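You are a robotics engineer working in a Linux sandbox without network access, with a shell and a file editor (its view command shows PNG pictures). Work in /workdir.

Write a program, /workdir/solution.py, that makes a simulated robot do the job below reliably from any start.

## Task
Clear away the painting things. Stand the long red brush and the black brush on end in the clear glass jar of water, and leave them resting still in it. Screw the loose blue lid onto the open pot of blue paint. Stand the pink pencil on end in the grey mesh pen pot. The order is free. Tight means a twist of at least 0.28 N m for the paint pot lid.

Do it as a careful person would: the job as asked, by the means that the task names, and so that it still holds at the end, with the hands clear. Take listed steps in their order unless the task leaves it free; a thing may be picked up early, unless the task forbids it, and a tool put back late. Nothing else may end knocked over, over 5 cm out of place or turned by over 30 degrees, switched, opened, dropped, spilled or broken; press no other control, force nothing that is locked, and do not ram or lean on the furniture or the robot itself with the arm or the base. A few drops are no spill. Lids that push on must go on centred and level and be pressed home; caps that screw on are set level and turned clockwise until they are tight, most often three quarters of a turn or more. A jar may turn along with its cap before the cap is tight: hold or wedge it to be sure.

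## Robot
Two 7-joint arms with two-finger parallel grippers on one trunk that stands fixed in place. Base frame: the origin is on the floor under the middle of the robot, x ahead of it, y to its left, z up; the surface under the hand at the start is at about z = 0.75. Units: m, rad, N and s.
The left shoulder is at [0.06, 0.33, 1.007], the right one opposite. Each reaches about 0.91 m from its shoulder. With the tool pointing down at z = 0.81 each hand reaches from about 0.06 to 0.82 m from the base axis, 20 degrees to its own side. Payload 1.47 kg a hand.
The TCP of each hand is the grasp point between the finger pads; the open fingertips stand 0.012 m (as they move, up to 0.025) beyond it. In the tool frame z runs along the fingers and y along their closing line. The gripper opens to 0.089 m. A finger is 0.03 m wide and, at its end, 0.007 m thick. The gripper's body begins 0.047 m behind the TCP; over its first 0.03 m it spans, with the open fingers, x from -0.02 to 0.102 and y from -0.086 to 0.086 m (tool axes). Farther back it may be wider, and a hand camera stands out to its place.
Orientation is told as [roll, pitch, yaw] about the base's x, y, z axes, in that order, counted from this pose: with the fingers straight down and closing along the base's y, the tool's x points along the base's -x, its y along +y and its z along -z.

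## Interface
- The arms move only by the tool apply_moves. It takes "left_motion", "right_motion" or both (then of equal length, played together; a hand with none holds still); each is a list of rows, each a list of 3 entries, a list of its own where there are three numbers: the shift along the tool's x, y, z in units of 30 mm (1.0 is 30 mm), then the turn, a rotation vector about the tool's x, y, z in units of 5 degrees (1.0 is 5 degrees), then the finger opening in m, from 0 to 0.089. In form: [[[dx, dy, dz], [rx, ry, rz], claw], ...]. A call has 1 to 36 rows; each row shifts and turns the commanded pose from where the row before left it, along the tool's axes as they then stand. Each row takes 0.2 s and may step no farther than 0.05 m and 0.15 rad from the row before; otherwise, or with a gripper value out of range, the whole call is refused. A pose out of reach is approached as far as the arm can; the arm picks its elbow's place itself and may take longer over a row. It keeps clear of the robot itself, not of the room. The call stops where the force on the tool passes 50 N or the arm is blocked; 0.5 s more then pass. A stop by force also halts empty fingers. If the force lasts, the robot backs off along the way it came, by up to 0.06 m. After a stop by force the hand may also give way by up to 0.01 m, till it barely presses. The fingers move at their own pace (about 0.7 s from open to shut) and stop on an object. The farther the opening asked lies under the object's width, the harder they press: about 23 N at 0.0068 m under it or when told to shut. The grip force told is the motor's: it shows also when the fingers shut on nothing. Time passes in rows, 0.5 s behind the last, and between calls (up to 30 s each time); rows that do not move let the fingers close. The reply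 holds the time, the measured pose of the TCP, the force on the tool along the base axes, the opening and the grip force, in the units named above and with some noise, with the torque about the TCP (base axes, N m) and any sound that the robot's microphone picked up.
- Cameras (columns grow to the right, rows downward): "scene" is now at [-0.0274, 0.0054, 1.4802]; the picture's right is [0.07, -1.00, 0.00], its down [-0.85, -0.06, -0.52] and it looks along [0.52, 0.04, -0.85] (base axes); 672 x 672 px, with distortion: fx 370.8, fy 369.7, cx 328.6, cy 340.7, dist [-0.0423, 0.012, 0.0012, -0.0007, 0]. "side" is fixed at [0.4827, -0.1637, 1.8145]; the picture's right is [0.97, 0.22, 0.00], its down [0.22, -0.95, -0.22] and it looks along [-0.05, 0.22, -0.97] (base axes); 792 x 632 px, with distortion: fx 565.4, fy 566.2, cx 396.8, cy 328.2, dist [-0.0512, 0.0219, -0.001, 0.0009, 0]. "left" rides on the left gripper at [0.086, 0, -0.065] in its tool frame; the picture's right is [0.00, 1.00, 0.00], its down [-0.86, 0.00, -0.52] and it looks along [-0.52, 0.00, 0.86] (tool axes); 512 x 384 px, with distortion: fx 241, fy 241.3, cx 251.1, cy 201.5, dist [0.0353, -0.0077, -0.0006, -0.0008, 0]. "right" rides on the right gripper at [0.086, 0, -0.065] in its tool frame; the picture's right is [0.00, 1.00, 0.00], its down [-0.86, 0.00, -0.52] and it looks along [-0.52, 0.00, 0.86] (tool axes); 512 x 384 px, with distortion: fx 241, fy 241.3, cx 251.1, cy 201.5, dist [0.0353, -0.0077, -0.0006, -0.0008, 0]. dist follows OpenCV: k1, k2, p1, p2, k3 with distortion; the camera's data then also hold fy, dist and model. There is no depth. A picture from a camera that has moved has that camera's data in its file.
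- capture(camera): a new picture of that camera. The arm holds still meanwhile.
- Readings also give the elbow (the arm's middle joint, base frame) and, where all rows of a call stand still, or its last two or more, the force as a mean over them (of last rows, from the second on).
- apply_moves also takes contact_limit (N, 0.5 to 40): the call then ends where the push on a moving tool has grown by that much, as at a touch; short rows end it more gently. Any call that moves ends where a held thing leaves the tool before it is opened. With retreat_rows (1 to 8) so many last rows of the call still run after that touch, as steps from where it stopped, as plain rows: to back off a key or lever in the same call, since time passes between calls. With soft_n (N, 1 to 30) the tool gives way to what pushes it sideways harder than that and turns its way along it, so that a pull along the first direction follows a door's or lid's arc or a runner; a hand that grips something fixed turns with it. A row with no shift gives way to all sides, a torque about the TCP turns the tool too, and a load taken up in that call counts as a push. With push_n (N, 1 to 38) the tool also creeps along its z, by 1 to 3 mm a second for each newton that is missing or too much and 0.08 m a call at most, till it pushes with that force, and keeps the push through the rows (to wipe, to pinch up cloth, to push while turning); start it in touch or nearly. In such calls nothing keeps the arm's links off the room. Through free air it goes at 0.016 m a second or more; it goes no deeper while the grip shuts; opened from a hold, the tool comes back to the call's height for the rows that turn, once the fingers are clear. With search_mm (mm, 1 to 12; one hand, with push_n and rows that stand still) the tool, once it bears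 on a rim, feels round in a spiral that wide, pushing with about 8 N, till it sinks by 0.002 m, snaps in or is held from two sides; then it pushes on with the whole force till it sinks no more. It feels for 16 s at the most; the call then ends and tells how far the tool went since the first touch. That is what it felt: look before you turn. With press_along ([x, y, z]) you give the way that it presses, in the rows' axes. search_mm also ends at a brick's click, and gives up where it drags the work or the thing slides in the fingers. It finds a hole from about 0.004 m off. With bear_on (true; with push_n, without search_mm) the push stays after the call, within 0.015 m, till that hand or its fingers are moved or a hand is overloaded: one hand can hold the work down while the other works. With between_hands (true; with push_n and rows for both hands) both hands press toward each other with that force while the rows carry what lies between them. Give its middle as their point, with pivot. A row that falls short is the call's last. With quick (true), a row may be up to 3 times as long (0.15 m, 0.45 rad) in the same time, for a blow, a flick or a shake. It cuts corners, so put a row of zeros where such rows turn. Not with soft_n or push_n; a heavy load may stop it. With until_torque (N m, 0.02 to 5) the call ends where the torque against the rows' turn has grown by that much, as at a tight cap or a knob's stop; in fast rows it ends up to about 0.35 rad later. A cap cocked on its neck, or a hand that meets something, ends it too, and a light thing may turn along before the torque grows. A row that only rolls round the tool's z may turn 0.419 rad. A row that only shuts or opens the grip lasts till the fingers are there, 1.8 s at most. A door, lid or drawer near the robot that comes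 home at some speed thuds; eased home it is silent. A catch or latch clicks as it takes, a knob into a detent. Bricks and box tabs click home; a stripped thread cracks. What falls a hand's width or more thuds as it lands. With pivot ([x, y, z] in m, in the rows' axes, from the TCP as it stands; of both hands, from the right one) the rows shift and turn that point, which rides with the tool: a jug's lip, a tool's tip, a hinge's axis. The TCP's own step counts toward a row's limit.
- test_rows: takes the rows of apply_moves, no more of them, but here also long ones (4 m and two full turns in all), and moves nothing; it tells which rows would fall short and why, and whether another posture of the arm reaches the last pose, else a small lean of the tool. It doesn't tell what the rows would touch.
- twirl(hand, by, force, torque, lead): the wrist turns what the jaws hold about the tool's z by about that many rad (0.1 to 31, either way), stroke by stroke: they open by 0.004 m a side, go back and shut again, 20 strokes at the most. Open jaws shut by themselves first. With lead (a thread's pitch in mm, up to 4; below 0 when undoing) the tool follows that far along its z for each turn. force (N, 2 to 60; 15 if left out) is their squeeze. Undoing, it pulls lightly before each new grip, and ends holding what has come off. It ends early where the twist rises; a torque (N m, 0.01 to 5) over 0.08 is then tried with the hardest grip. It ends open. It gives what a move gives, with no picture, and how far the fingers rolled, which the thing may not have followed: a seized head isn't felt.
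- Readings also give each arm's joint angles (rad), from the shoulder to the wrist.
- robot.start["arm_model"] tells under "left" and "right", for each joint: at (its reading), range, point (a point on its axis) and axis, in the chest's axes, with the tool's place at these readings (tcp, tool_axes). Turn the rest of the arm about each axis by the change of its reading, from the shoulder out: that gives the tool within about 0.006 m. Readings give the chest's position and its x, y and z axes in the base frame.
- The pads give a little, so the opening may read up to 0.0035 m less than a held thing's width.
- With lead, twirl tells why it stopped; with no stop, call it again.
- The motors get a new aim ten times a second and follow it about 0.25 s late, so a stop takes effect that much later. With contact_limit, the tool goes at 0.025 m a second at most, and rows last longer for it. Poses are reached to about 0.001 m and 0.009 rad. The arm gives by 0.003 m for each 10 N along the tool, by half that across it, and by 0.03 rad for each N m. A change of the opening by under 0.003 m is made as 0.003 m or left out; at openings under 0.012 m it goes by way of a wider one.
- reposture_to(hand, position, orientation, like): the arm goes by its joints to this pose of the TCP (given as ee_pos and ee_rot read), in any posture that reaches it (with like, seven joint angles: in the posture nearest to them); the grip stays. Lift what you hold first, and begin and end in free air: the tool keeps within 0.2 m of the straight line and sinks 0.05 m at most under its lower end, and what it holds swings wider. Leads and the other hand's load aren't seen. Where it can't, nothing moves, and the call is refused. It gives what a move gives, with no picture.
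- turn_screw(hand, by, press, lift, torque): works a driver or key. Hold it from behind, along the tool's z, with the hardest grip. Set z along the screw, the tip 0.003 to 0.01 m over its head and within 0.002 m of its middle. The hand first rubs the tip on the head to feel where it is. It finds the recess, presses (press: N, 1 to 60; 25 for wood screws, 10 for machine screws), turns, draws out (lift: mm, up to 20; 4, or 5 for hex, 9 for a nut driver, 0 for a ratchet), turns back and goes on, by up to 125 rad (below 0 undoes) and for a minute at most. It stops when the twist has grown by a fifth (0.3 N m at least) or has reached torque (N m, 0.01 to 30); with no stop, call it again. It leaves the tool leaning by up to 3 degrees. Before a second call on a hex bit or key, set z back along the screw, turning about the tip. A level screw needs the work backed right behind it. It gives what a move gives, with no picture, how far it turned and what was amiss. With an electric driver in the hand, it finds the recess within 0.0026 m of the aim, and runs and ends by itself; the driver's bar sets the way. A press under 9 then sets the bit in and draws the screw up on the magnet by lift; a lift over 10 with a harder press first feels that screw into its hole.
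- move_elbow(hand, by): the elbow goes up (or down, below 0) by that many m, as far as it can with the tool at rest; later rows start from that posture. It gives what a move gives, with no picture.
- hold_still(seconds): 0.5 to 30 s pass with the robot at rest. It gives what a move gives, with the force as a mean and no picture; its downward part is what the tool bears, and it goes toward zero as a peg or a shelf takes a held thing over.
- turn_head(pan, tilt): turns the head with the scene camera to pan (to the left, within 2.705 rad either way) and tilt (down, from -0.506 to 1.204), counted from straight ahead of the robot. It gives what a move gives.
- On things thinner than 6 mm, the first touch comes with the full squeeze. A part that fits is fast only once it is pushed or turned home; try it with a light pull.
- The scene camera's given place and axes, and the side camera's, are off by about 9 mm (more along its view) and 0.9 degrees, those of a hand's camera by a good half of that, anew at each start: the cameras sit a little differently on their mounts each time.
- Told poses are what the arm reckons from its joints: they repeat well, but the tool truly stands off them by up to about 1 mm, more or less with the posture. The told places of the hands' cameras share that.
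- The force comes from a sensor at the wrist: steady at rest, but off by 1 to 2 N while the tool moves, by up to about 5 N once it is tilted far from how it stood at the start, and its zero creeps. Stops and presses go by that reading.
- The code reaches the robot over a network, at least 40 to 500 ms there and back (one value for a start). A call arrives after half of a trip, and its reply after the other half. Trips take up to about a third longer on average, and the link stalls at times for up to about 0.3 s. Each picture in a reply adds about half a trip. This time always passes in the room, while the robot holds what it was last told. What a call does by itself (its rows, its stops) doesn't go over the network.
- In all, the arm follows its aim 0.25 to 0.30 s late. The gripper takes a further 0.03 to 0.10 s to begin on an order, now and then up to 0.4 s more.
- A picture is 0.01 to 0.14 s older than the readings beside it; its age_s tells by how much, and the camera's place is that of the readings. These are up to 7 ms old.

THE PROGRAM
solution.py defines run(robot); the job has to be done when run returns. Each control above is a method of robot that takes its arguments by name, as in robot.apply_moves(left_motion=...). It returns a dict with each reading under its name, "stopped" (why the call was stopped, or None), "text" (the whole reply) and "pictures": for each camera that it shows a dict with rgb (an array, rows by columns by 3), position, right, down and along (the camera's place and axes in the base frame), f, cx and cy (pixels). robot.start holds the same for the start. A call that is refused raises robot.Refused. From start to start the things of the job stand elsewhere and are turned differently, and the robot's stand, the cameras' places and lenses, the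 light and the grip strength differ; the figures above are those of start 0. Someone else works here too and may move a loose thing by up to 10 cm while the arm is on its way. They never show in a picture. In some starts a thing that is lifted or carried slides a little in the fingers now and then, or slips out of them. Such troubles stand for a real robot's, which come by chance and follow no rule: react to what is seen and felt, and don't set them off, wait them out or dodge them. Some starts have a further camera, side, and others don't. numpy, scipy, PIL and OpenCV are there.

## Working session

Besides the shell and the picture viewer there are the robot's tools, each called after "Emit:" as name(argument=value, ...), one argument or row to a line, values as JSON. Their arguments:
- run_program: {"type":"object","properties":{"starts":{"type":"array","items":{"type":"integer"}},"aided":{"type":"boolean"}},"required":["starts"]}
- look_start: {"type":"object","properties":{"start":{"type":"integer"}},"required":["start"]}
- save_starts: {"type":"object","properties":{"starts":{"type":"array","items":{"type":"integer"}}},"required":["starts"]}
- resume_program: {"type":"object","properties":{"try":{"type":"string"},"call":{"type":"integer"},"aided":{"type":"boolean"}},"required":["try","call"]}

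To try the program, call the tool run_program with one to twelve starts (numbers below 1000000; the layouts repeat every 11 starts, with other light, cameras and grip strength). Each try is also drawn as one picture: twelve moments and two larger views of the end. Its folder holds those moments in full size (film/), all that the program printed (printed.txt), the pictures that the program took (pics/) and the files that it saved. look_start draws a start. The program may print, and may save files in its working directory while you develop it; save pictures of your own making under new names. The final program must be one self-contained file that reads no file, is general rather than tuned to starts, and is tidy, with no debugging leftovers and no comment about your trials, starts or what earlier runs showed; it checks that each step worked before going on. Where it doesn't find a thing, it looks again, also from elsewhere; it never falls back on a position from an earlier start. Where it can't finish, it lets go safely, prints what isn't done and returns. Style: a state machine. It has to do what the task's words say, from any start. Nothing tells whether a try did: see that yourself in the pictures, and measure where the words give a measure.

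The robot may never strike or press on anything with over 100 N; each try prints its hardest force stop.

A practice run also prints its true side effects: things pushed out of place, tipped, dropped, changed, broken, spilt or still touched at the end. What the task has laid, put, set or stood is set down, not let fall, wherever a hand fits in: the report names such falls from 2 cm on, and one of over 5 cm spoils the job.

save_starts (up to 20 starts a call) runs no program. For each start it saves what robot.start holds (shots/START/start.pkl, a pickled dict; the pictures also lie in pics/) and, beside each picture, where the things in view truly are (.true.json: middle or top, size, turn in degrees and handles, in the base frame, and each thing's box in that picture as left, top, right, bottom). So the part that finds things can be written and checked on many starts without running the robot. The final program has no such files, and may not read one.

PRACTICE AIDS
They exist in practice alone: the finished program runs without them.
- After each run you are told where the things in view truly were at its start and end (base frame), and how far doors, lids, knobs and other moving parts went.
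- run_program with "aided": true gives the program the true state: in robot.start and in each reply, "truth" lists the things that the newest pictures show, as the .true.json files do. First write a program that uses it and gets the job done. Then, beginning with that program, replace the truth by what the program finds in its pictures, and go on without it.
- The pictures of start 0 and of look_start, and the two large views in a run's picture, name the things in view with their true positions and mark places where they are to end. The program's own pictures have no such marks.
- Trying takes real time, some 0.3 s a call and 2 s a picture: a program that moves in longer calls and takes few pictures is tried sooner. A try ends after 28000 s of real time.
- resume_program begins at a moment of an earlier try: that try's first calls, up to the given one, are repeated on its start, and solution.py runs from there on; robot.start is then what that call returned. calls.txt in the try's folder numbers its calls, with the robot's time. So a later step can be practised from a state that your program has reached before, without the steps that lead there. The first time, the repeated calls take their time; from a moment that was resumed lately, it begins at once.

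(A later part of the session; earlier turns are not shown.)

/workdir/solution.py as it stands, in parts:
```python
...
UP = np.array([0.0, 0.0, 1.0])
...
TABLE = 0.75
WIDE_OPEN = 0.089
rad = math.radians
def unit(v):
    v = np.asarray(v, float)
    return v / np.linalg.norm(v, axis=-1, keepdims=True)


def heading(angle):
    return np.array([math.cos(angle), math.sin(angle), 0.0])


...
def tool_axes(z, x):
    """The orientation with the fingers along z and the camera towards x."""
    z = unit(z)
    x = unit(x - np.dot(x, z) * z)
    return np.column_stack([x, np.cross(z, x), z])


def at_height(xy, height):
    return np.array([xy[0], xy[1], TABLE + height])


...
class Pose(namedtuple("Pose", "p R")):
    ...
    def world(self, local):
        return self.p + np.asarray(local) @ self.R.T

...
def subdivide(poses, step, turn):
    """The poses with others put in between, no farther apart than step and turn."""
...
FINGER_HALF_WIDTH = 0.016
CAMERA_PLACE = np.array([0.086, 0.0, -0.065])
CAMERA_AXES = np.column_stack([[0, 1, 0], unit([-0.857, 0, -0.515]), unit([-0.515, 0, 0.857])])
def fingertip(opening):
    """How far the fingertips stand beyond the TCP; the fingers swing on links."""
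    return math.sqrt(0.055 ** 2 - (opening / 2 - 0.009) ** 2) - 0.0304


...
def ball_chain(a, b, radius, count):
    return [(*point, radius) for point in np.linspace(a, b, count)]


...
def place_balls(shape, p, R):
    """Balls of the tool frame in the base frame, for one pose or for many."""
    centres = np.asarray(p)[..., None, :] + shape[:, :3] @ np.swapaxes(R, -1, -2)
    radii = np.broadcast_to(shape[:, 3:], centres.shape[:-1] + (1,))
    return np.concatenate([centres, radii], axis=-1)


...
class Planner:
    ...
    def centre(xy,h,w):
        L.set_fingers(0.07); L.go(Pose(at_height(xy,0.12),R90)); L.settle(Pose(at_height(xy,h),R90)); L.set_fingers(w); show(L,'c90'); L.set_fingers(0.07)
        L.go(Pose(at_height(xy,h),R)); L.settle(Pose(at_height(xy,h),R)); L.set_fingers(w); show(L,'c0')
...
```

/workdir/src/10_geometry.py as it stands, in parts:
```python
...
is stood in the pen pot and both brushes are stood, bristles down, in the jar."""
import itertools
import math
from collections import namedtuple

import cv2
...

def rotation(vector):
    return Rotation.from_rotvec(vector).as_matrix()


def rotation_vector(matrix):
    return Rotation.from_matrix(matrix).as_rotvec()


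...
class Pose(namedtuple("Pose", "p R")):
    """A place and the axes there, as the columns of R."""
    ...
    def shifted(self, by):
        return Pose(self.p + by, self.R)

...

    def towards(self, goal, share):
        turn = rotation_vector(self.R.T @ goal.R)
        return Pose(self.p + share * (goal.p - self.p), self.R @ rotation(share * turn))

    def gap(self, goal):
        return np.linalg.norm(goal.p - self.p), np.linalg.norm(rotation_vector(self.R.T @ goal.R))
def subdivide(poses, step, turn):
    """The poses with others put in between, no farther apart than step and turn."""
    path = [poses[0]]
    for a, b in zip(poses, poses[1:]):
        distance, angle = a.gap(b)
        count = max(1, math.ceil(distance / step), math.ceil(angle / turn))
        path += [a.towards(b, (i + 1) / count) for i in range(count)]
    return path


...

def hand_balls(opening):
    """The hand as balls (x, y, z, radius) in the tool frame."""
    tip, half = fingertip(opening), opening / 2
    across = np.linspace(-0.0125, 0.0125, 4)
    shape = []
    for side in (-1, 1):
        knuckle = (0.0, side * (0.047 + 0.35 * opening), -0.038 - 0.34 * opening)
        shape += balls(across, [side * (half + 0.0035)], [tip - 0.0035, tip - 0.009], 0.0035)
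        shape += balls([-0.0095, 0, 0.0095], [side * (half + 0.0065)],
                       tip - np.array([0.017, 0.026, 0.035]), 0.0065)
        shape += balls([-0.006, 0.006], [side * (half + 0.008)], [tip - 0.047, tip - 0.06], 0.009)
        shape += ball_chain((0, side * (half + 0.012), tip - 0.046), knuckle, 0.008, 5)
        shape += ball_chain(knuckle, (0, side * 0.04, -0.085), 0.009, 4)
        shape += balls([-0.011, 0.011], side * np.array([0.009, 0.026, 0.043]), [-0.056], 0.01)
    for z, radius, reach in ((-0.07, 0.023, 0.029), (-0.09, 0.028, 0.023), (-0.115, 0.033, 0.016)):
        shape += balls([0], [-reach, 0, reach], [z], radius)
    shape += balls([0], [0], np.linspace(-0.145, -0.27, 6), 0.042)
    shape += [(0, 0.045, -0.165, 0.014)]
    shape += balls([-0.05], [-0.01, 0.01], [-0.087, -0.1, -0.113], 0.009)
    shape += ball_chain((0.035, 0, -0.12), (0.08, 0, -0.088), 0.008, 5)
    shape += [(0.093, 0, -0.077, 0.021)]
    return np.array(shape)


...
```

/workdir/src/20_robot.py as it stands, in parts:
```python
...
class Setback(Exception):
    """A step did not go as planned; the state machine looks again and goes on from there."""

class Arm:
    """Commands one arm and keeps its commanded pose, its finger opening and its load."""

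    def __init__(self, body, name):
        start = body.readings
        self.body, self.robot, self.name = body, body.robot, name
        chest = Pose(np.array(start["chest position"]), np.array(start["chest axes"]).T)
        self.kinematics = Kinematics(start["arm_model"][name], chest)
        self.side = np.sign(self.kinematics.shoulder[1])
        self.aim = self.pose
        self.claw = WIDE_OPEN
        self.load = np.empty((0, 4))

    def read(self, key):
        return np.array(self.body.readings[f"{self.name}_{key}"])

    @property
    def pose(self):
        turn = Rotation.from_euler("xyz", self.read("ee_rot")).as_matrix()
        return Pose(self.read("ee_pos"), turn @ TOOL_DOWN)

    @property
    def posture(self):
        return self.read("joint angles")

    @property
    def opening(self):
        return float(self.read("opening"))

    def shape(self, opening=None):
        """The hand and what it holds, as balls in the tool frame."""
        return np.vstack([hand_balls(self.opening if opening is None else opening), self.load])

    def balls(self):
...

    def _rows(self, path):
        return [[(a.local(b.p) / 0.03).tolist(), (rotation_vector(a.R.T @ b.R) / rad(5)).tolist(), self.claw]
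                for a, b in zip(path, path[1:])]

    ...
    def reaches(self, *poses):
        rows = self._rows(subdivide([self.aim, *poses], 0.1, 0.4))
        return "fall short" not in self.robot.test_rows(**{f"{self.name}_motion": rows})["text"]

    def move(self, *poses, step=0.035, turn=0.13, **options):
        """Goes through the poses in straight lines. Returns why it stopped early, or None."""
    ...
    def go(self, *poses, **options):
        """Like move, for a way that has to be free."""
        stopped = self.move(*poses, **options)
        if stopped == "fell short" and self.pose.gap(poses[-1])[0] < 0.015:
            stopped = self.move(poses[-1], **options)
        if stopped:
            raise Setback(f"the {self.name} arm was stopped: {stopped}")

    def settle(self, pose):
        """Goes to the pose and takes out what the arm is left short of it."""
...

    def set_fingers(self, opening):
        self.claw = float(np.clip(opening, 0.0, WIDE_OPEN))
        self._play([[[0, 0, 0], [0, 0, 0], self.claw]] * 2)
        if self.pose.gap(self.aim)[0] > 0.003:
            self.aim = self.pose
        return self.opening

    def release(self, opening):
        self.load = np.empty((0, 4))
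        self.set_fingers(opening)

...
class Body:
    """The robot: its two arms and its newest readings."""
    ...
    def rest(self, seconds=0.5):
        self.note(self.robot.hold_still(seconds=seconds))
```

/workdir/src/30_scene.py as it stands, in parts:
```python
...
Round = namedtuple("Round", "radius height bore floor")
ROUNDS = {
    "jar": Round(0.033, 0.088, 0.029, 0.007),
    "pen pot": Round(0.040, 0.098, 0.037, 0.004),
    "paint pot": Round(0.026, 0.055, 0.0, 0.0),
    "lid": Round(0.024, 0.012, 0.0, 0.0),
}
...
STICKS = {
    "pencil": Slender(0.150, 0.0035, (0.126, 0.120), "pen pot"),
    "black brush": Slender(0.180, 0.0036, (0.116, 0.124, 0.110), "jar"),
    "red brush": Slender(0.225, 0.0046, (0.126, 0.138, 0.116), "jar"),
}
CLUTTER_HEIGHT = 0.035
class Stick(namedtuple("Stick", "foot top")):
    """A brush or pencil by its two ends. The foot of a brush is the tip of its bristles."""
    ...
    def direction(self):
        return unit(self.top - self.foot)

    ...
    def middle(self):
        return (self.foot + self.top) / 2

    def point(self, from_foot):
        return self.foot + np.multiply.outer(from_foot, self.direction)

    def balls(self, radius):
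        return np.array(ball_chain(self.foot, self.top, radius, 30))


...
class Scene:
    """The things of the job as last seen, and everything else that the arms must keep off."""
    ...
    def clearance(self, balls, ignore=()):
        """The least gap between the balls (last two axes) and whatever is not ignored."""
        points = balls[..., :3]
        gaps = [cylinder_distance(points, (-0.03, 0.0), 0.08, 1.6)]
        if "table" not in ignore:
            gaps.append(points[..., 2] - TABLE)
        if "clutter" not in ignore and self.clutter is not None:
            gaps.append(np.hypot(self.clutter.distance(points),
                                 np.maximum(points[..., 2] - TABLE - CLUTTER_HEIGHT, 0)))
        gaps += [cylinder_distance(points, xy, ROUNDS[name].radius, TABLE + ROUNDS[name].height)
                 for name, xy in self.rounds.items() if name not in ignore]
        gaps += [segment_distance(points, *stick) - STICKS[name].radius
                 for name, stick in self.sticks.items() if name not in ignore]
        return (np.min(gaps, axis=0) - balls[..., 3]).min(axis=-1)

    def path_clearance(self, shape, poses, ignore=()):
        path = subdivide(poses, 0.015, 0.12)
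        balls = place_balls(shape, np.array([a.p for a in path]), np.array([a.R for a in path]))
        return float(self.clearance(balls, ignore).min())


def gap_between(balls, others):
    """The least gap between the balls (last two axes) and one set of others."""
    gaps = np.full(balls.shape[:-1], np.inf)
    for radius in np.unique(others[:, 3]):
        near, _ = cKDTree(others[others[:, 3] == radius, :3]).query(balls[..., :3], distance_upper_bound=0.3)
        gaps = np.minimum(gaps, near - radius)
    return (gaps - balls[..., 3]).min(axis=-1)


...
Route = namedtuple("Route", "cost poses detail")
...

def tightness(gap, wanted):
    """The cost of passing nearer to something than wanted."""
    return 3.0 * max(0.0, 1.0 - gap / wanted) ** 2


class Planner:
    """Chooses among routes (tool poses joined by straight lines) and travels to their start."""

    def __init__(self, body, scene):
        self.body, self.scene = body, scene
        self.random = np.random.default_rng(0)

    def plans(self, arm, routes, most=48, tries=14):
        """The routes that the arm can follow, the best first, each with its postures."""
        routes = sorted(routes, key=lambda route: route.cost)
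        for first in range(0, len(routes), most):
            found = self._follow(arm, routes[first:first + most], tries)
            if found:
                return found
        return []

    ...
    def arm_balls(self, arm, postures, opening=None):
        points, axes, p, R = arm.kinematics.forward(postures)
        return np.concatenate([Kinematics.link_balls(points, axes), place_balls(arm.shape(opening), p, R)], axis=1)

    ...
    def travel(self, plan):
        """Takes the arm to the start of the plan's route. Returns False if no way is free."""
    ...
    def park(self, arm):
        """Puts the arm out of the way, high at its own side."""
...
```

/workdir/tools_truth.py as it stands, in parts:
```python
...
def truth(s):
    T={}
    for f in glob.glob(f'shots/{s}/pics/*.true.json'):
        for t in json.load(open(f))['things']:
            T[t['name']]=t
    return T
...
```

```bash
cd /workdir; cut -c1-200 runs/011_start1/log.txt | sed 's/the force on the tool changed.*/CL/' | tail -n +5
```

```text
0.044 0.0476 19.5
0.04 0.0476 19.6
0.035 0.0476 23.5
0.03 0.0476 23.6
0.02 0.0476 23.1
0.01 0.0476 23.3
0 0.0476 23.8
0.03 0.0476 23.4
--- off 0 [0.6413 0.0857 0.8263] F [-0.5 -0.1 -0.2] Tz 0.0 pot [0.643, 0.083] 151.0 lid [0.64, 0.086, 0.808] -90.0 0 []
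touch [0.6415 0.0855 0.8239] F [-0.6  0.   0. ] Tz 0.01 pot [0.643, 0.083] 151.0 lid [0.641, 0.086, 0.806] -90.0 0 ["stopped in row 6 (left hand): CL
     [-0.5  0.5]
turn [0.6447 0.0834 0.8157] F [ 1.  -0.5 10.9] Tz 0.05 pot [0.645, 0.081] 117.0 lid [0.645, 0.081, 0.799] 59.0 0 []
[]
rest [0.6447 0.0834 0.8157] F [ 1.6 -0.5 10.6] Tz 0.02 pot [0.645, 0.081] 117.0 lid [0.645, 0.081, 0.799] 59.0 0 []
open [0.6444 0.0833 0.8157] F [-0.2  0.  -0.4] Tz 0.0 pot [0.645, 0.081] 117.0 lid [0.645, 0.081, 0.799] 59.0 0 []
   stroke 0 0 twist 0.058 -0.046 117.0 55.0 [0.645, 0.082, 0.799] None []
   stroke 0 1 twist 0.062 -0.047 117.0 51.0 [0.645, 0.082, 0.799] None []
   stroke 0 2 twist 0.061 -0.043 117.0 47.0 [0.645, 0.082, 0.799] None []
   stroke 0 3 twist 0.060 -0.071 117.0 43.0 [0.645, 0.082, 0.798] None []
   stroke 0 4 twist 0.072 -0.070 117.0 39.0 [0.645, 0.082, 0.798] None []
   stroke 0 5 twist 0.081 -0.092 117.0 35.0 [0.645, 0.082, 0.798] None []
   stroke 0 6 twist 0.072 -0.033 117.0 31.0 [0.645, 0.082, 0.798] None []
   stroke 0 7 twist 0.094 -0.088 116.0 27.0 [0.645, 0.082, 0.798] None []
   stroke 0 8 twist 0.072 -0.040 116.0 23.0 [0.645, 0.082, 0.798] None []
   stroke 1 0 twist 0.049 -0.033 116.0 20.0 [0.645, 0.082, 0.798] None []
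   stroke 1 1 twist 0.061 -0.021 116.0 16.0 [0.645, 0.082, 0.798] None []
   stroke 1 2 twist 0.034 -0.083 116.0 12.0 [0.645, 0.082, 0.798] None []
   stroke 1 3 twist 0.032 -0.037 116.0 8.0 [0.645, 0.082, 0.798] None []
   stroke 1 4 twist 0.042 -0.009 116.0 4.0 [0.645, 0.082, 0.798] None []
   stroke 1 5 twist 0.052 0.000 116.0 -1.0 [0.645, 0.081, 0.798] None []
   stroke 1 6 twist 0.022 0.026 116.0 -4.0 [0.645, 0.081, 0.798] None []
   stroke 1 7 twist 0.051 0.014 116.0 -9.0 [0.645, 0.082, 0.798] None []
   stroke 1 8 twist 0.022 0.001 116.0 -12.0 [0.645, 0.082, 0.798] None []
   stroke 2 0 twist 0.059 -0.033 116.0 -16.0 [0.645, 0.081, 0.798] None []
   stroke 2 1 twist 0.095 -0.032 116.0 -20.0 [0.645, 0.081, 0.798] None []
   stroke 2 2 twist 0.158 -0.094 116.0 -24.0 [0.645, 0.081, 0.798] None []
   stroke 2 3 twist 0.244 -0.233 116.0 -27.0 [0.645, 0.081, 0.798] None []
   stroke 2 4 twist 0.342 -0.295 116.0 -31.0 [0.645, 0.081, 0.798] None []
   stroke 2 5 twist 0.415 -0.320 115.0 -35.0 [0.646, 0.082, 0.798] None []
   stroke 2 6 twist 0.477 -0.439 115.0 -39.0 [0.646, 0.082, 0.798] None []
   stroke 2 7 twist 0.502 -0.482 114.0 -43.0 [0.646, 0.082, 0.798] None []
   stroke 2 8 twist 0.530 -0.543 114.0 -47.0 [0.646, 0.082, 0.798] None []
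   stroke 3 0 twist 0.595 -0.520 114.0 -47.0 [0.646, 0.083, 0.798] None []
   stroke 3 1 twist 0.706 -0.619 113.0 -48.0 [0.646, 0.084, 0.798] None []
   stroke 3 2 twist 0.690 -0.686 110.0 -51.0 [0.647, 0.084, 0.798] None []
   stroke 3 3 twist 0.600 -0.572 106.0 -55.0 [0.648, 0.085, 0.798] None []
   stroke 3 4 twist 0.503 -0.450 102.0 -59.0 [0.648, 0.086, 0.798] None []
   stroke 3 5 twist 0.222 -0.159 97.0 -64.0 [0.648, 0.087, 0.798] None []
   stroke 3 6 twist 0.316 -0.262 94.0 -67.0 [0.649, 0.088, 0.798] fell short []
open [0.6518 0.0935 0.8148] F [-0.2 -0.1  0.2] Tz 0.01 pot [0.648, 0.092] 97.0 lid [0.649, 0.092, 0.798] -63.0 2 []
end [0.6189 0.0096 0.9267] F [ 0.2 -1.9 -4. ] Tz 0.02 pot [0.648, 0.092] 98.0 lid [0.648, 0.092, 0.797] -63.0 0 []
```

```bash
cd /workdir
python3 - <<'EOF'
s=open('src/10_geometry.py').read()
s=s.replace('''import itertools
import math
from collections import namedtuple
''','''import enum
import functools
import itertools
import math
from collections import Counter, namedtuple
''')
s=s.replace('''    def towards(self, goal, share):
        turn = rotation_vector(self.R.T @ goal.R)
        return Pose(self.p + share * (goal.p - self.p), self.R @ rotation(share * turn))

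''','''    def backed(self, by):
        return self.shifted(-by * self.R[:, 2])

''')
a=s.index("    for a, b in zip(poses, poses[1:]):"); b=s.index("    return path")
s=s[:a]+'''    for a, b in zip(poses, poses[1:]):
        shift, turning = b.p - a.p, rotation_vector(a.R.T @ b.R)
        count = max(1, math.ceil(np.linalg.norm(shift) / step), math.ceil(np.linalg.norm(turning) / turn))
        shares = np.arange(1, count + 1)[:, None] / count
        path += map(Pose, a.p + shares * shift, a.R @ rotation(shares * turning))
'''+s[b:]
s=s.replace('''def hand_balls(opening):''','''@functools.lru_cache(maxsize=None)
def hand_balls(opening):''')
s=s.replace('''def rotation(vector):''','''def around(step, first=0):
    """Angles all the way round, from degrees."""
    return np.radians(np.arange(first, first + 360, step))


def ring(centre, radius, count):
    angles = around(360 / count)
    return centre + radius * np.column_stack([np.cos(angles), np.sin(angles), np.zeros(count)])


def rotation(vector):''')
open('src/10_geometry.py','w').write(s)
EOF
python3 - <<'EOF'
import pickle,json
s=pickle.load(open('/workdir/shots/0/start.pkl','rb'))
print(s['arm_model']['left']['range'])
print(s['pictures']['left'].keys())
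for t in json.load(open('/workdir/shots/0/pics/000_side.true.json')) if True else []: print(str(t)[:230])
EOF
ls shots/0 shots/0/pics; ls -la --time-style=full-iso runs/011_start1 runs/010_start1 | head -30
```

```text
[[-3.05433, 3.05433], [-2.02458, 2.05949], [-3.05433, 3.05433], [-0.05236, 3.15905], [-3.05433, 3.05433], [-1.65806, 3.10669], [-3.05433, 3.05433]]
dict_keys(['position', 'right', 'down', 'along', 'f', 'cx', 'cy', 'fy', 'dist', 'model', 'age_s', 'rgb'])
time_s
things
shots/0:
pics
start.pkl

shots/0/pics:
000_left.json
000_left.png
000_left.true.json
000_right.json
000_right.png
000_right.true.json
000_scene.json
000_scene.png
000_scene.true.json
000_side.json
000_side.png
000_side.true.json
runs/010_start1:
total 4548
drwxr-xr-x  4 agent agent    4096 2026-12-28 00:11:05.175038436 +0000 .
drwxr-xr-x 14 agent agent    4096 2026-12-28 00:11:55.243040266 +0000 ..
-rw-r--r--  1 agent agent  590452 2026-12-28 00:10:08.892242277 +0000 a.pkl
-rw-r--r--  1 agent agent  590452 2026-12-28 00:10:15.866346291 +0000 b0.pkl
-rw-r--r--  1 agent agent  590452 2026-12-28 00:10:21.004891095 +0000 b1.pkl
-rw-r--r--  1 agent agent  590452 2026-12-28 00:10:26.359072706 +0000 b2.pkl
-rw-r--r--  1 agent agent  590452 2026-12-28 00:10:30.192444057 +0000 b3.pkl
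-rw-r--r--  1 agent agent  590452 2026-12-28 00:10:37.520190871 +0000 b4.pkl
-rw-r--r--  1 agent agent    1418 1970-01-01 00:00:00.000000000 +0000 calls.txt
drwxr-xr-x  2 agent agent    4096 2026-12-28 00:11:05.163038435 +0000 film
-rw-r--r--  1 agent agent 1035056 1970-01-01 00:00:00.000000000 +0000 film.png
-rw-r--r--  1 agent agent    3700 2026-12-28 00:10:58.723038200 +0000 log.txt
drwxr-xr-x  2 agent agent    4096 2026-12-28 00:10:37.511552811 +0000 pics
-rw-r--r--  1 agent agent     591 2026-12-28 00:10:59.587038232 +0000 printed.txt
-rw-r--r--  1 agent agent   27377 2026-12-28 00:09:22.752057037 +0000 solution.py

runs/011_start1:
total 2308
drwxr-xr-x  4 agent agent    4096 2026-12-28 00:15:40.611048503 +0000 .
drwxr-xr-x 14 agent agent    4096 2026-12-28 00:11:55.243040266 +0000 ..
-rw-r--r--  1 agent agent  590452 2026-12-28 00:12:50.168511344 +0000 a.pkl
-rw-r--r--  1 agent agent  590452 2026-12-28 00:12:57.036052305 +0000 b0.pkl
-rw-r--r--  1 agent agent    2650 1970-01-01 00:00:00.000000000 +0000 calls.txt
drwxr-xr-x  2 agent agent    4096 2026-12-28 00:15:40.599048502 +0000 film
-rw-r--r--  1 agent agent 1116151 1970-01-01 00:00:00.000000000 +0000 film.png
-rw-r--r--  1 agent agent    4112 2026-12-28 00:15:22.559047843 +0000 log.txt
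drwxr-xr-x  2 agent agent    4096 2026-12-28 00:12:57.027039335 +0000 pics
-rw-r--r--  1 agent agent       0 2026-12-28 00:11:55.537856950 +0000 printed.txt
```

```bash
cd /workdir; python3 - <<'EOF'
s=open('src/20_robot.py').read()
s=s.replace('''        self.load = np.empty((0, 4))

    def read''','''        self.load = None

    def read''')
s=s.replace('''        return np.vstack([hand_balls(self.opening if opening is None else opening), self.load])
''','''        hand = hand_balls(round(self.opening if opening is None else opening, 3))
        return hand if self.load is None else np.vstack([hand, self.load.balls])

    def holds(self):
        """Whether something stands between the fingers and keeps them from closing."""
        return self.opening > self.claw + 0.003
''')
s=s.replace('''        self.load = np.empty((0, 4))
        self.set_fingers(opening)''','''        self.load = None
        self.set_fingers(opening)''')
s=s.replace('''class Arm:''','''Load = namedtuple("Load", "name place balls")


class Arm:''')
s=s.replace('''    def set_fingers(self''','''    def feel(self, *poses, step=0.002, force=2.0):
        """Goes slowly through the poses. Returns whether it touched something on the way."""
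        return self.move(*poses, step=step, contact_limit=force) not in (None, "fell short")

    def set_fingers(self''')
s=s.replace('''    def _rows(self, path):''','''    def twist_about(self, point):
        """The torque on the tool about the upright line through the point."""
        return (self.read("ft_torque") + np.cross(self.pose.p - point, self.read("contact_force")))[2]

    def _rows(self, path):''')
open('src/20_robot.py','w').write(s)

s=open('src/30_scene.py').read()
s=s.replace('''    "jar": Round(0.033, 0.088, 0.029, 0.007),''','''    "jar": Round(0.033, 0.088, 0.029, 0.004),''')
s=s.replace('''    "paint pot": Round(0.026, 0.055, 0.0, 0.0),
''','''    "open pot": Round(0.026, 0.050, 0.0, 0.0),
    "closed pot": Round(0.026, 0.056, 0.0, 0.0),
''')
s=s.replace('''    def balls(self, radius):
        return np.array(ball_chain(self.foot, self.top, radius, 30))
''','''    @property
    def stands(self):
        return self.direction[2] > 0.6

    def reversed(self):
        return Stick(self.top, self.foot)

    def balls(self, radius):
        return np.array(ball_chain(self.foot, self.top, radius, 30))
''')
s=s.replace('''        if "clutter" not in ignore and self.clutter is not None:
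            gaps.append(np.hypot(self.clutter.distance(points),
                                 np.maximum(points[..., 2] - TABLE - CLUTTER_HEIGHT, 0)))
''','')
a=s.index("    def path_clearance"); b=s.index("def gap_between")
s=s[:a]+'''    def clutter_gap(self, balls):
        """Like clearance, to whatever on the table is not bare wood and no thing of the job."""
        above = np.maximum(balls[..., 2] - TABLE - CLUTTER_HEIGHT, 0)
        return (np.hypot(self.clutter.distance(balls), above) - balls[..., 3]).min(axis=-1)

    def tightness(self, shape, poses, least, wanted, ignore=()):
        """The cost of moving the balls through the poses: infinite with a gap under the least."""
        path = subdivide(poses, 0.015, 0.12)
        balls = place_balls(shape, np.array([a.p for a in path]), np.array([a.R for a in path]))
        gap = self.clearance(balls, ignore).min()
        if gap < least:
            return math.inf
        return squeeze(gap, wanted) + 0.5 * squeeze(max(self.clutter_gap(balls).min(), 0.0), 0.012)


def squeeze(gap, wanted):
    """The cost of passing nearer to something than wanted."""
    return 3.0 * np.maximum(0.0, 1.0 - gap / wanted) ** 2


'''+s[b:]
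a=s.index("def tightness(gap"); b=s.index("class Planner")
s=s[:a]+s[b:]
s=s.replace('''        routes = sorted(routes, key=lambda route: route.cost)
''','''        routes = sorted((route for route in routes if route.cost < math.inf), key=lambda route: route.cost)
''')
open('src/30_scene.py','w').write(s)
EOF
cat > src/40_view.py <<'EOF'
# ----------------------------------------------------------------------------- pictures

Sighting = namedtuple("Sighting", "score place")


class View:
    """A picture from a hand's camera, with the parts that the robot itself hides."""

    def __init__(self, picture, correction, robot_balls):
        self.rgb = np.asarray(picture["rgb"])
        self.focal = np.array([picture["f"], picture.get("fy", picture["f"])])
        self.centre = np.array([picture["cx"], picture["cy"]])
        self.distortion = np.array(picture.get("dist", np.zeros(5)), float)
        axes = np.column_stack([picture["right"], picture["down"], picture["along"]])
        self.told = Pose(np.array(picture["position"]), Rotation.from_matrix(axes).as_matrix())
        self.correct(correction)
        self.robot_balls = robot_balls

    def correct(self, correction):
        """Shifts and turns the camera from its told place to where it truly sits."""
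        self.camera = Pose(self.told.world(correction[:3]), self.told.R @ rotation(correction[3:]))

    def project(self, points):
        local = self.camera.local(points)
        flat = np.clip(local[..., :2] / np.maximum(local[..., 2:], 1e-3), -1.6, 1.6)
        x, y = flat[..., 0], flat[..., 1]
        k1, k2, p1, p2, k3 = self.distortion
        r2 = x * x + y * y
        radial = 1 + r2 * (k1 + r2 * (k2 + r2 * k3))
        bent = np.stack([x * radial + 2 * p1 * x * y + p2 * (r2 + 2 * x * x),
                         y * radial + p1 * (r2 + 2 * y * y) + 2 * p2 * x * y], axis=-1)
        return bent * self.focal + self.centre


def hidden(eye, points, balls):
    """Which of the points lie behind one of the balls, seen from the eye."""
    rays, centres = points - eye, balls[:, :3] - eye
    along = np.clip(rays @ centres.T / np.sum(rays * rays, axis=1, keepdims=True), 0.0, 1.0)
    return np.any(np.linalg.norm(along[..., None] * rays[:, None] - centres, axis=-1) < balls[:, 3], axis=1)


def viewpoint(target, distance, elevation, azimuth, roll):
    """The tool pose from which the camera has the target a little above its picture's middle."""
    along = -(math.cos(elevation) * heading(azimuth) + math.sin(elevation) * UP)
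    camera = tool_axes(along, heading(azimuth + math.pi / 2)) @ rotation([0, 0, roll]) @ rotation([rad(-7), 0, 0])
    R = camera @ CAMERA_AXES.T
    return Pose(target - distance * along - R @ CAMERA_PLACE, R)


EOF
cat > src/60_eyes.py <<'EOF'
# ------------------------------------------------------------------------------ looking

SURVEY_ROUNDS = (
    ((0.55, 0.28), (0.56, 0.04), (0.56, -0.08), (0.53, -0.33)),
    ((0.47, 0.44), (0.66, 0.20), (0.45, 0.10), (0.45, -0.16), (0.66, -0.22), (0.47, -0.48)),
)
CALIBRATION_POSES = (
    (0, 0.000, 0.000, 0.155), (45, 0.055, 0.070, 0.155), (90, 0.000, 0.000, 0.270),
    (135, 0.055, -0.070, 0.155), (180, 0.000, 0.000, 0.155),
)
FARTHEST_MOVE = 0.13


class Eyes:
    """Takes pictures with the hands' cameras and keeps the scene up to date from them."""

    def __init__(self, body, scene, planner):
        self.body, self.scene, self.planner = body, scene, planner
        self.corrections = {}

    def take(self, arm):
        picture = self.body.robot.capture(camera=arm.name)["pictures"][arm.name]
        own = place_balls(hand_balls(round(arm.opening, 3)), *arm.pose)[:-6]
        other = self.body.other(arm)
        others = other.balls()[:None if other.load is None else -len(other.load.balls)]
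        return View(picture, self.corrections.get(arm.name, np.zeros(6)), np.vstack([own, others]))

    def look_down(self, arm, spot, height=0.39):
        self.planner.park(self.body.other(arm))
        routes = [Route(0.02 * (90 - elevation), [viewpoint(at_height(spot, 0), height, rad(elevation), math.pi, roll)], None)
                  for elevation in (90, 78) for roll in around(45)]
        self.planner.begin(self.planner.plans(arm, routes), "look down at the table")
        return self.take(arm)

    def look_across(self, arm, vessel, sticks=(), across=None, keep_off=None):
        """Takes the camera to where it sees the vessel and the sticks over it from the side."""
        kind, xy = ROUNDS[vessel], self.scene.rounds[vessel]
        points = np.vstack([ring(at_height(xy, kind.height), kind.radius, 6), at_height(xy, 0.0),
                            *[stick.point(np.linspace(0.0, 0.08, 4)) for stick in sticks]])
        in_the_way = np.vstack([self.body.other(arm).balls()[:10 + len(hand_balls(0.0))]]
                               + [ball_chain(at_height(place, 0.02), at_height(place, ROUNDS[name].height - 0.02),
                                             ROUNDS[name].radius, 3)
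                                  for name, place in self.scene.rounds.items() if name != vessel])
        routes = []
        for distance, elevation, azimuth, roll in itertools.product((0.25, 0.31), (38, 50), around(15), around(90)):
            pose = viewpoint(at_height(xy, kind.height), distance, rad(elevation), azimuth, roll)
            hand = place_balls(hand_balls(WIDE_OPEN), *pose)
            if self.scene.clearance(hand) < 0.03 or (keep_off is not None and gap_between(hand, keep_off) < 0.04):
                continue
            unseen = hidden(pose.world(CAMERA_PLACE), points, np.vstack([in_the_way, hand[:-6]])).mean()
            askew = 0.0 if across is None else 1.0 - abs(heading(azimuth) @ across)
            routes.append(Route(8 * unseen + 2.5 * askew + 4 * distance + 0.015 * elevation, [pose], None))
        plans = [plan for plan in self.planner.plans(arm, routes, most=120, tries=8) if keep_off is None
                 or gap_between(self.planner.arm_balls(arm, plan.postures)[0], keep_off) > 0.04]
        self.planner.begin(plans, f"look at the {vessel}")
        return self.take(arm)

    def calibrate(self, arm):
        """Finds how the camera sits on its mount, from pictures of the lid from several sides."""
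        spots = [spot for spots in SURVEY_ROUNDS for spot in spots if spot[1] * arm.side > -0.1]
        for spot in sorted(spots, key=lambda spot: abs(spot[1])):
            lid = find_round(self.look_down(arm, spot), "lid")
            if lid:
                break
        else:
            raise Setback("the lid is nowhere to be seen")
        routes = []
        for first in around(15):
            poses = []
            for turn, x, y, height in CALIBRATION_POSES:
                R = tool_axes(-UP, heading(first - rad(turn)))
                poses.append(Pose(at_height(lid.place, height) - R @ (x, y, 0.0), R))
            routes.append(Route(0.0, poses, None))
        plan = self.planner.begin(self.planner.plans(arm, routes), "look at the lid")
        views = []
        for pose in plan.route.poses:
            arm.go(pose)
            views.append(self.take(arm))
        correction = fit_mount(views, lid.place)
        if correction is None:
            raise Setback("the pictures of the lid do not agree")
        self.corrections[arm.name] = correction

    def survey(self):
        """Looks the table over, from more places if a thing is missing, and sets up the scene anew."""
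        views = []
        for spots in SURVEY_ROUNDS:
            views += [self.look_down(self.body.arms["left" if spot[1] > 0 else "right"], spot) for spot in spots]
            self.scene.rounds, self.scene.sticks = read_scene(views)
            if len(self.scene.sticks) == len(STICKS) and len(self.scene.rounds) + ("closed pot" in self.scene.rounds) == 4:
                break
        self.scene.clutter = Clutter(views, self.scene)

    def refresh(self, view, needed):
        """Follows the loose things in view to where they are now. The needed one must be seen."""
        for things, finder in ((self.scene.rounds, follow_round), (self.scene.sticks, follow_stick)):
            for name, place in things.items():
                seen = finder(view, name, place, name == needed)
                if seen:
                    things[name] = seen.place
                elif name == needed:
                    raise Setback(f"the {name} is not where it was")


EOF
cat > src/70_handling.py <<'EOF'
# ----------------------------------------------------------------------------- handling

HOVER = 0.125


class Handling:
    """What the work on the lid and the work on the sticks have in common."""

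    def __init__(self, body, scene, planner, eyes):
        self.body, self.scene, self.planner, self.eyes = body, scene, planner, eyes

    def reach_for(self, name, routes):
        """Hovers over the thing and looks, anew if it has moved. Returns the arm and its way down."""
        for _ in range(4):
            choice = routes()
            plans = [self.planner.plans(arm, choice) for arm in self.body.arms.values()]
            if not any(plans):
                return None, None
            plans = min(filter(None, plans), key=lambda found: found[0].cost)
            arm = plans[0].arm
            self.planner.park(self.body.other(arm))
            plan = self.planner.begin(plans, f"reach the {name}")
            self.eyes.refresh(self.eyes.take(arm), name)
            for route in routes():
                distance, angle = route.poses[-1].gap(plan.route.poses[-1])
                if route.detail == plan.route.detail and route.cost < math.inf and distance < 0.02 and angle < 0.2:
                    return arm, route
        raise Setback(f"the {name} does not stay in one place")

    def lay_down(self, arm):
        """Lays what the hand holds on a free stretch of the table and goes up again."""
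        load = arm.load
        height = (load.balls[:, 2] + load.balls[:, 3]).max()
        spots = [(x, y) for x in np.arange(0.40, 0.65, 0.03) for y in np.arange(-0.42, 0.43, 0.03)]
        routes = []
        for angle in around(30):
            R = tool_axes(-UP, heading(angle))
            places = np.array([at_height(spot, height) for spot in spots])
            thing, hand = place_balls(load.balls, places, R), place_balls(arm.shape(), places, R)
            gap = self.scene.clearance(hand, ("table",))
            cost = (squeeze(gap, 0.04) + squeeze(self.scene.clearance(thing, ("table",)), 0.08)
                    + 4 * np.linalg.norm(places - arm.pose.p, axis=1) + 0.3 * arm.pose.gap(Pose(places, R))[1])
            free = (gap > 0.015) & (self.scene.clutter_gap(thing) > 0.012)
            routes += [Route(cost[i], [Pose(places[i] + HOVER * UP, R), Pose(places[i], R)], None)
                       for i in np.flatnonzero(free)]
        hover, down = self.planner.begin(self.planner.plans(arm, routes), f"lay the {load.name} down").route.poses
        self.eyes.refresh(self.eyes.take(arm), None)
        if self.scene.tightness(arm.shape(), [hover, down], 0.004, 0.004, ("table",)) == math.inf:
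            raise Setback("the free place is taken")
        if not arm.feel(down.shifted(-0.03 * UP), step=0.005):
            raise Setback(f"the {load.name} does not meet the table")
        arm.release(arm.opening + 0.014)
        arm.go(hover)
        arm.set_fingers(WIDE_OPEN)

    def withdraw(self, arm):
        """Takes a low hand up to free air, backwards first if that is the freer way."""
        start = arm.pose
        rise = max(0.0, TABLE + 0.22 - start.p[2]) * UP
        if arm.load is None:
            arm.set_fingers(max(arm.claw, arm.opening + 0.012 * arm.holds()))
            ways = [[start.backed(by), start.backed(by).shifted(rise)] for by in (0.0, 0.04, 0.08)]
        else:
            ways = [[start.shifted(rise + 0.04 * UP * (abs(start.R[2, 2]) < 0.9))]]

        def room(way):
            path = subdivide([start] + way, 0.01, 0.1)
            balls = place_balls(arm.shape(), np.array([a.p for a in path]), start.R)
            gaps = np.minimum(self.scene.clearance(balls), gap_between(balls, self.body.other(arm).balls()))
            return np.minimum(gaps - 0.01, 0.0).sum()

        if rise.any():
            arm.move(*max(ways, key=room), step=0.01, contact_limit=10)
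        if arm.load is None:
            arm.set_fingers(WIDE_OPEN)


EOF
cat > src/75_lid.py <<'EOF'
LID = ROUNDS["lid"]
LID_GRIP_HEIGHT = 0.0235
LID_TOP_ON_RIM = 0.062
LID_TOP_SEATED = 0.057
LID_TOP_SCREWED = 0.054
FIRST_TURN = rad(200)
STROKE = rad(36)
TIGHT_AIM = 0.45
TIGHT_ENOUGH = 0.36


class LidWork(Handling):
    """Puts the lid on the paint pot and screws it tight."""

    def take(self):
        def routes():
            grasps = [Pose(at_height(self.scene.rounds["lid"], LID_GRIP_HEIGHT), tool_axes(-UP, heading(angle)))
                      for angle in around(15)]
            ways = [[grasp.shifted(0.1 * UP), grasp] for grasp in grasps]
            return [Route(self.scene.tightness(hand_balls(0.066), way, 0.003, 0.02, ("table", "lid")), way, k)
                    for k, way in enumerate(ways)]

        arm, route = self.reach_for("lid", routes)
        if arm is None:
            raise Setback("no hand gets at the lid")
        hover, grasp = route.poses
        arm.set_fingers(0.066)
        arm.go(hover, grasp.shifted(0.022 * UP))
        arm.go(grasp, step=0.005, contact_limit=4)
        if abs(arm.set_fingers(0.03) - 2 * LID.radius) > 0.003:
            raise Setback("the fingers did not close on the lid")
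        self._note_lid(arm, arm.pose.local(at_height(self.scene.rounds.pop("lid"), LID.height)))
        arm.go(hover)
        return arm

    @staticmethod
    def _note_lid(arm, top):
        arm.load = Load("lid", top, np.column_stack([ring(top + (0, 0, 0.006), 0.018, 12), np.full(12, 0.006)]))

    def _see_held_lid(self, arm, view):
        """The middle of the lid's top in the base frame, if the lid still lies well in the fingers."""
        disc = fit_lid(view, arm.pose.world(arm.load.place)) if arm.holds() else None
        if disc is None:
            raise Setback("the lid is no longer in the hand")
        top = arm.pose.local(disc.centre)
        self._note_lid(arm, top)
        if disc.tilt > rad(4) or abs(top[0]) > 0.008 or abs(top[2] + LID.height - LID_GRIP_HEIGHT) > 0.006:
            raise Setback("the lid has slid in the fingers")
        return disc.centre

    def seat(self, arm):
        """Sets the lid level onto the pot's neck, and lifts it again if it only lies on the rim."""
        hover = None
        for attempt in range(8):
            if hover is None or np.linalg.norm(hover.p[:2] - self.scene.rounds["open pot"]) > 0.015:
                hover = self._hover_over_pot(arm)
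            view = self.eyes.take(arm)
            top = self._see_held_lid(arm, view)
            self.eyes.refresh(view, "open pot")
            over_rim = at_height(self.scene.rounds["open pot"], LID_TOP_ON_RIM + 0.004)
            if np.linalg.norm((over_rim - top)[:2]) > 0.015:
                hover = None
                continue
            arm.settle(Pose(arm.pose.p + over_rim - top, hover.R))
            if arm.feel(arm.aim.shifted(-0.016 * UP), step=0.001, force=3.0):
                if self._is_seated(arm):
                    return
                if attempt >= 2:
                    arm.move(arm.aim, arm.aim, arm.aim, push_n=8, search_mm=4)
                    if self._is_seated(arm):
                        return
            arm.go(Pose(at_height(arm.pose.p, hover.p[2] - TABLE), hover.R))
        raise Setback("the lid does not go onto the pot")

    def _hover_over_pot(self, arm):
        routes = []
        for angle in around(10):
            seated = Pose(at_height(self.scene.rounds["open pot"], LID_TOP_SCREWED + 0.0115), tool_axes(-UP, heading(angle)))
            way = [seated.shifted(0.055 * UP)] + [seated.turned(-turn * UP, seated.p) for turn in np.linspace(0, FIRST_TURN, 5)]
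            routes.append(Route(self.scene.tightness(hand_balls(0.066), way, 0.004, 0.02, ("open pot",)), way, None))
        return self.planner.begin(self.planner.plans(arm, routes), "the paint pot").route.poses[0]

    def _is_seated(self, arm):
        height = self._see_held_lid(arm, self.eyes.take(arm))[2] - TABLE
        return LID_TOP_SCREWED - 0.002 < height < (LID_TOP_ON_RIM + LID_TOP_SEATED) / 2

    def start_thread(self, arm):
        """Turns the lid most of the way down, pressing so that the table holds the pot back."""
        axis, start = arm.pose.world(arm.load.place), arm.aim
        turning = [start.turned(-turn * UP, axis) for turn in np.linspace(0, FIRST_TURN, 26)]
        arm.move(*[start] * 4, *turning, turn=0.15, push_n=12)
        self.scene.rounds.pop("open pot")
        self.scene.rounds["closed pot"] = arm.pose.world(arm.load.place)[:2]
        arm.release(0.066)
        arm.go(arm.aim.shifted(0.06 * UP))
        arm.set_fingers(WIDE_OPEN)
        self.check_lid(arm, LID_TOP_SEATED + 0.002)

    def check_lid(self, arm, highest):
        """Makes sure that the lid sits level on the pot and no higher than it should."""
        disc = fit_lid(self.eyes.take(arm), at_height(self.scene.rounds["closed pot"], LID_TOP_SCREWED))
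        if disc is None or disc.tilt > rad(5) or not LID_TOP_SCREWED - 0.003 < disc.centre[2] - TABLE < highest:
            raise Setback("the lid does not sit right on the pot")
        self.scene.rounds["closed pot"] = disc.centre[:2]

    def _tightening_routes(self, angle):
        """One hand comes in low along the heading and holds the pot; the other leans in from beyond."""
        pot, u, pitch, lean = self.scene.rounds["closed pot"], heading(angle), rad(26), rad(25)
        R = tool_axes(math.cos(pitch) * u - math.sin(pitch) * UP, UP)
        tips = at_height(pot, 0.003 + FINGER_HALF_WIDTH * math.cos(pitch)) + u * (0.011 - FINGER_HALF_WIDTH * math.sin(pitch))
        hold = Pose(tips, R).backed(fingertip(0.052))
        before = hold.shifted(0.03 * UP - 0.06 * u)
        holding = [before.shifted(0.12 * UP), before, hold]
        axis = at_height(pot, 0.044)
        grip = Pose(axis, tool_axes(-math.sin(lean) * u - math.cos(lean) * UP, u)).backed(fingertip(0.047))
        first, last = grip.turned(STROKE / 2 * UP, axis), grip.turned(-STROKE / 2 * UP, axis)
        turning = [first.backed(0.1).shifted(0.04 * u), first.backed(0.03), first, last]
        return [Route(self.scene.tightness(hand_balls(0.07), way, 0.004, 0.02, ("table", "closed pot")), way, angle)
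                for way in (holding, turning)]

    def _tightening_plans(self):
        holding, turning = zip(*map(self._tightening_routes, around(15)))
        pairs = []
        for holder in self.body.arms.values():
            turner = self.body.other(holder)
            turns = {plan.route.detail: plan for plan in self.planner.plans(turner, turning, tries=24)}
            for hold in self.planner.plans(holder, holding, tries=24):
                turn = turns.get(hold.route.detail)
                if turn:
                    links = self.planner.arm_balls(turner, turn.postures)[:, :10].reshape(-1, 4)
                    gap = gap_between(self.planner.arm_balls(holder, hold.postures), links).min()
                    if gap > 0.03:
                        pairs.append((hold.cost + turn.cost + squeeze(gap, 0.08), hold, turn))
        return [pair[1:] for pair in sorted(pairs, key=lambda pair: pair[0])]

    def tighten(self):
        """Holds the pot with one hand and turns the lid with the other till the twist is there."""
        for arm in self.body.arms.values():
            self.planner.park(arm)
        for hold, turn in self._tightening_plans()[:4]:
            if (self.planner.travel(turn) and turn.arm.reaches(*turn.route.poses[1:])
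                    and self.planner.travel(hold) and hold.arm.reaches(*hold.route.poses[1:])):
                break
        else:
            raise Setback("found no way to hold the paint pot")
        holder, turner, planned = hold.arm, turn.arm, self.scene.rounds["closed pot"]
        turner.set_fingers(0.062)
        self.eyes.refresh(self.eyes.take(turner), "closed pot")
        holding, turning = self._tightening_routes(hold.route.detail)
        if np.linalg.norm(self.scene.rounds["closed pot"] - planned) > 0.015 or holding.cost + turning.cost == math.inf:
            raise Setback("the paint pot has been moved")
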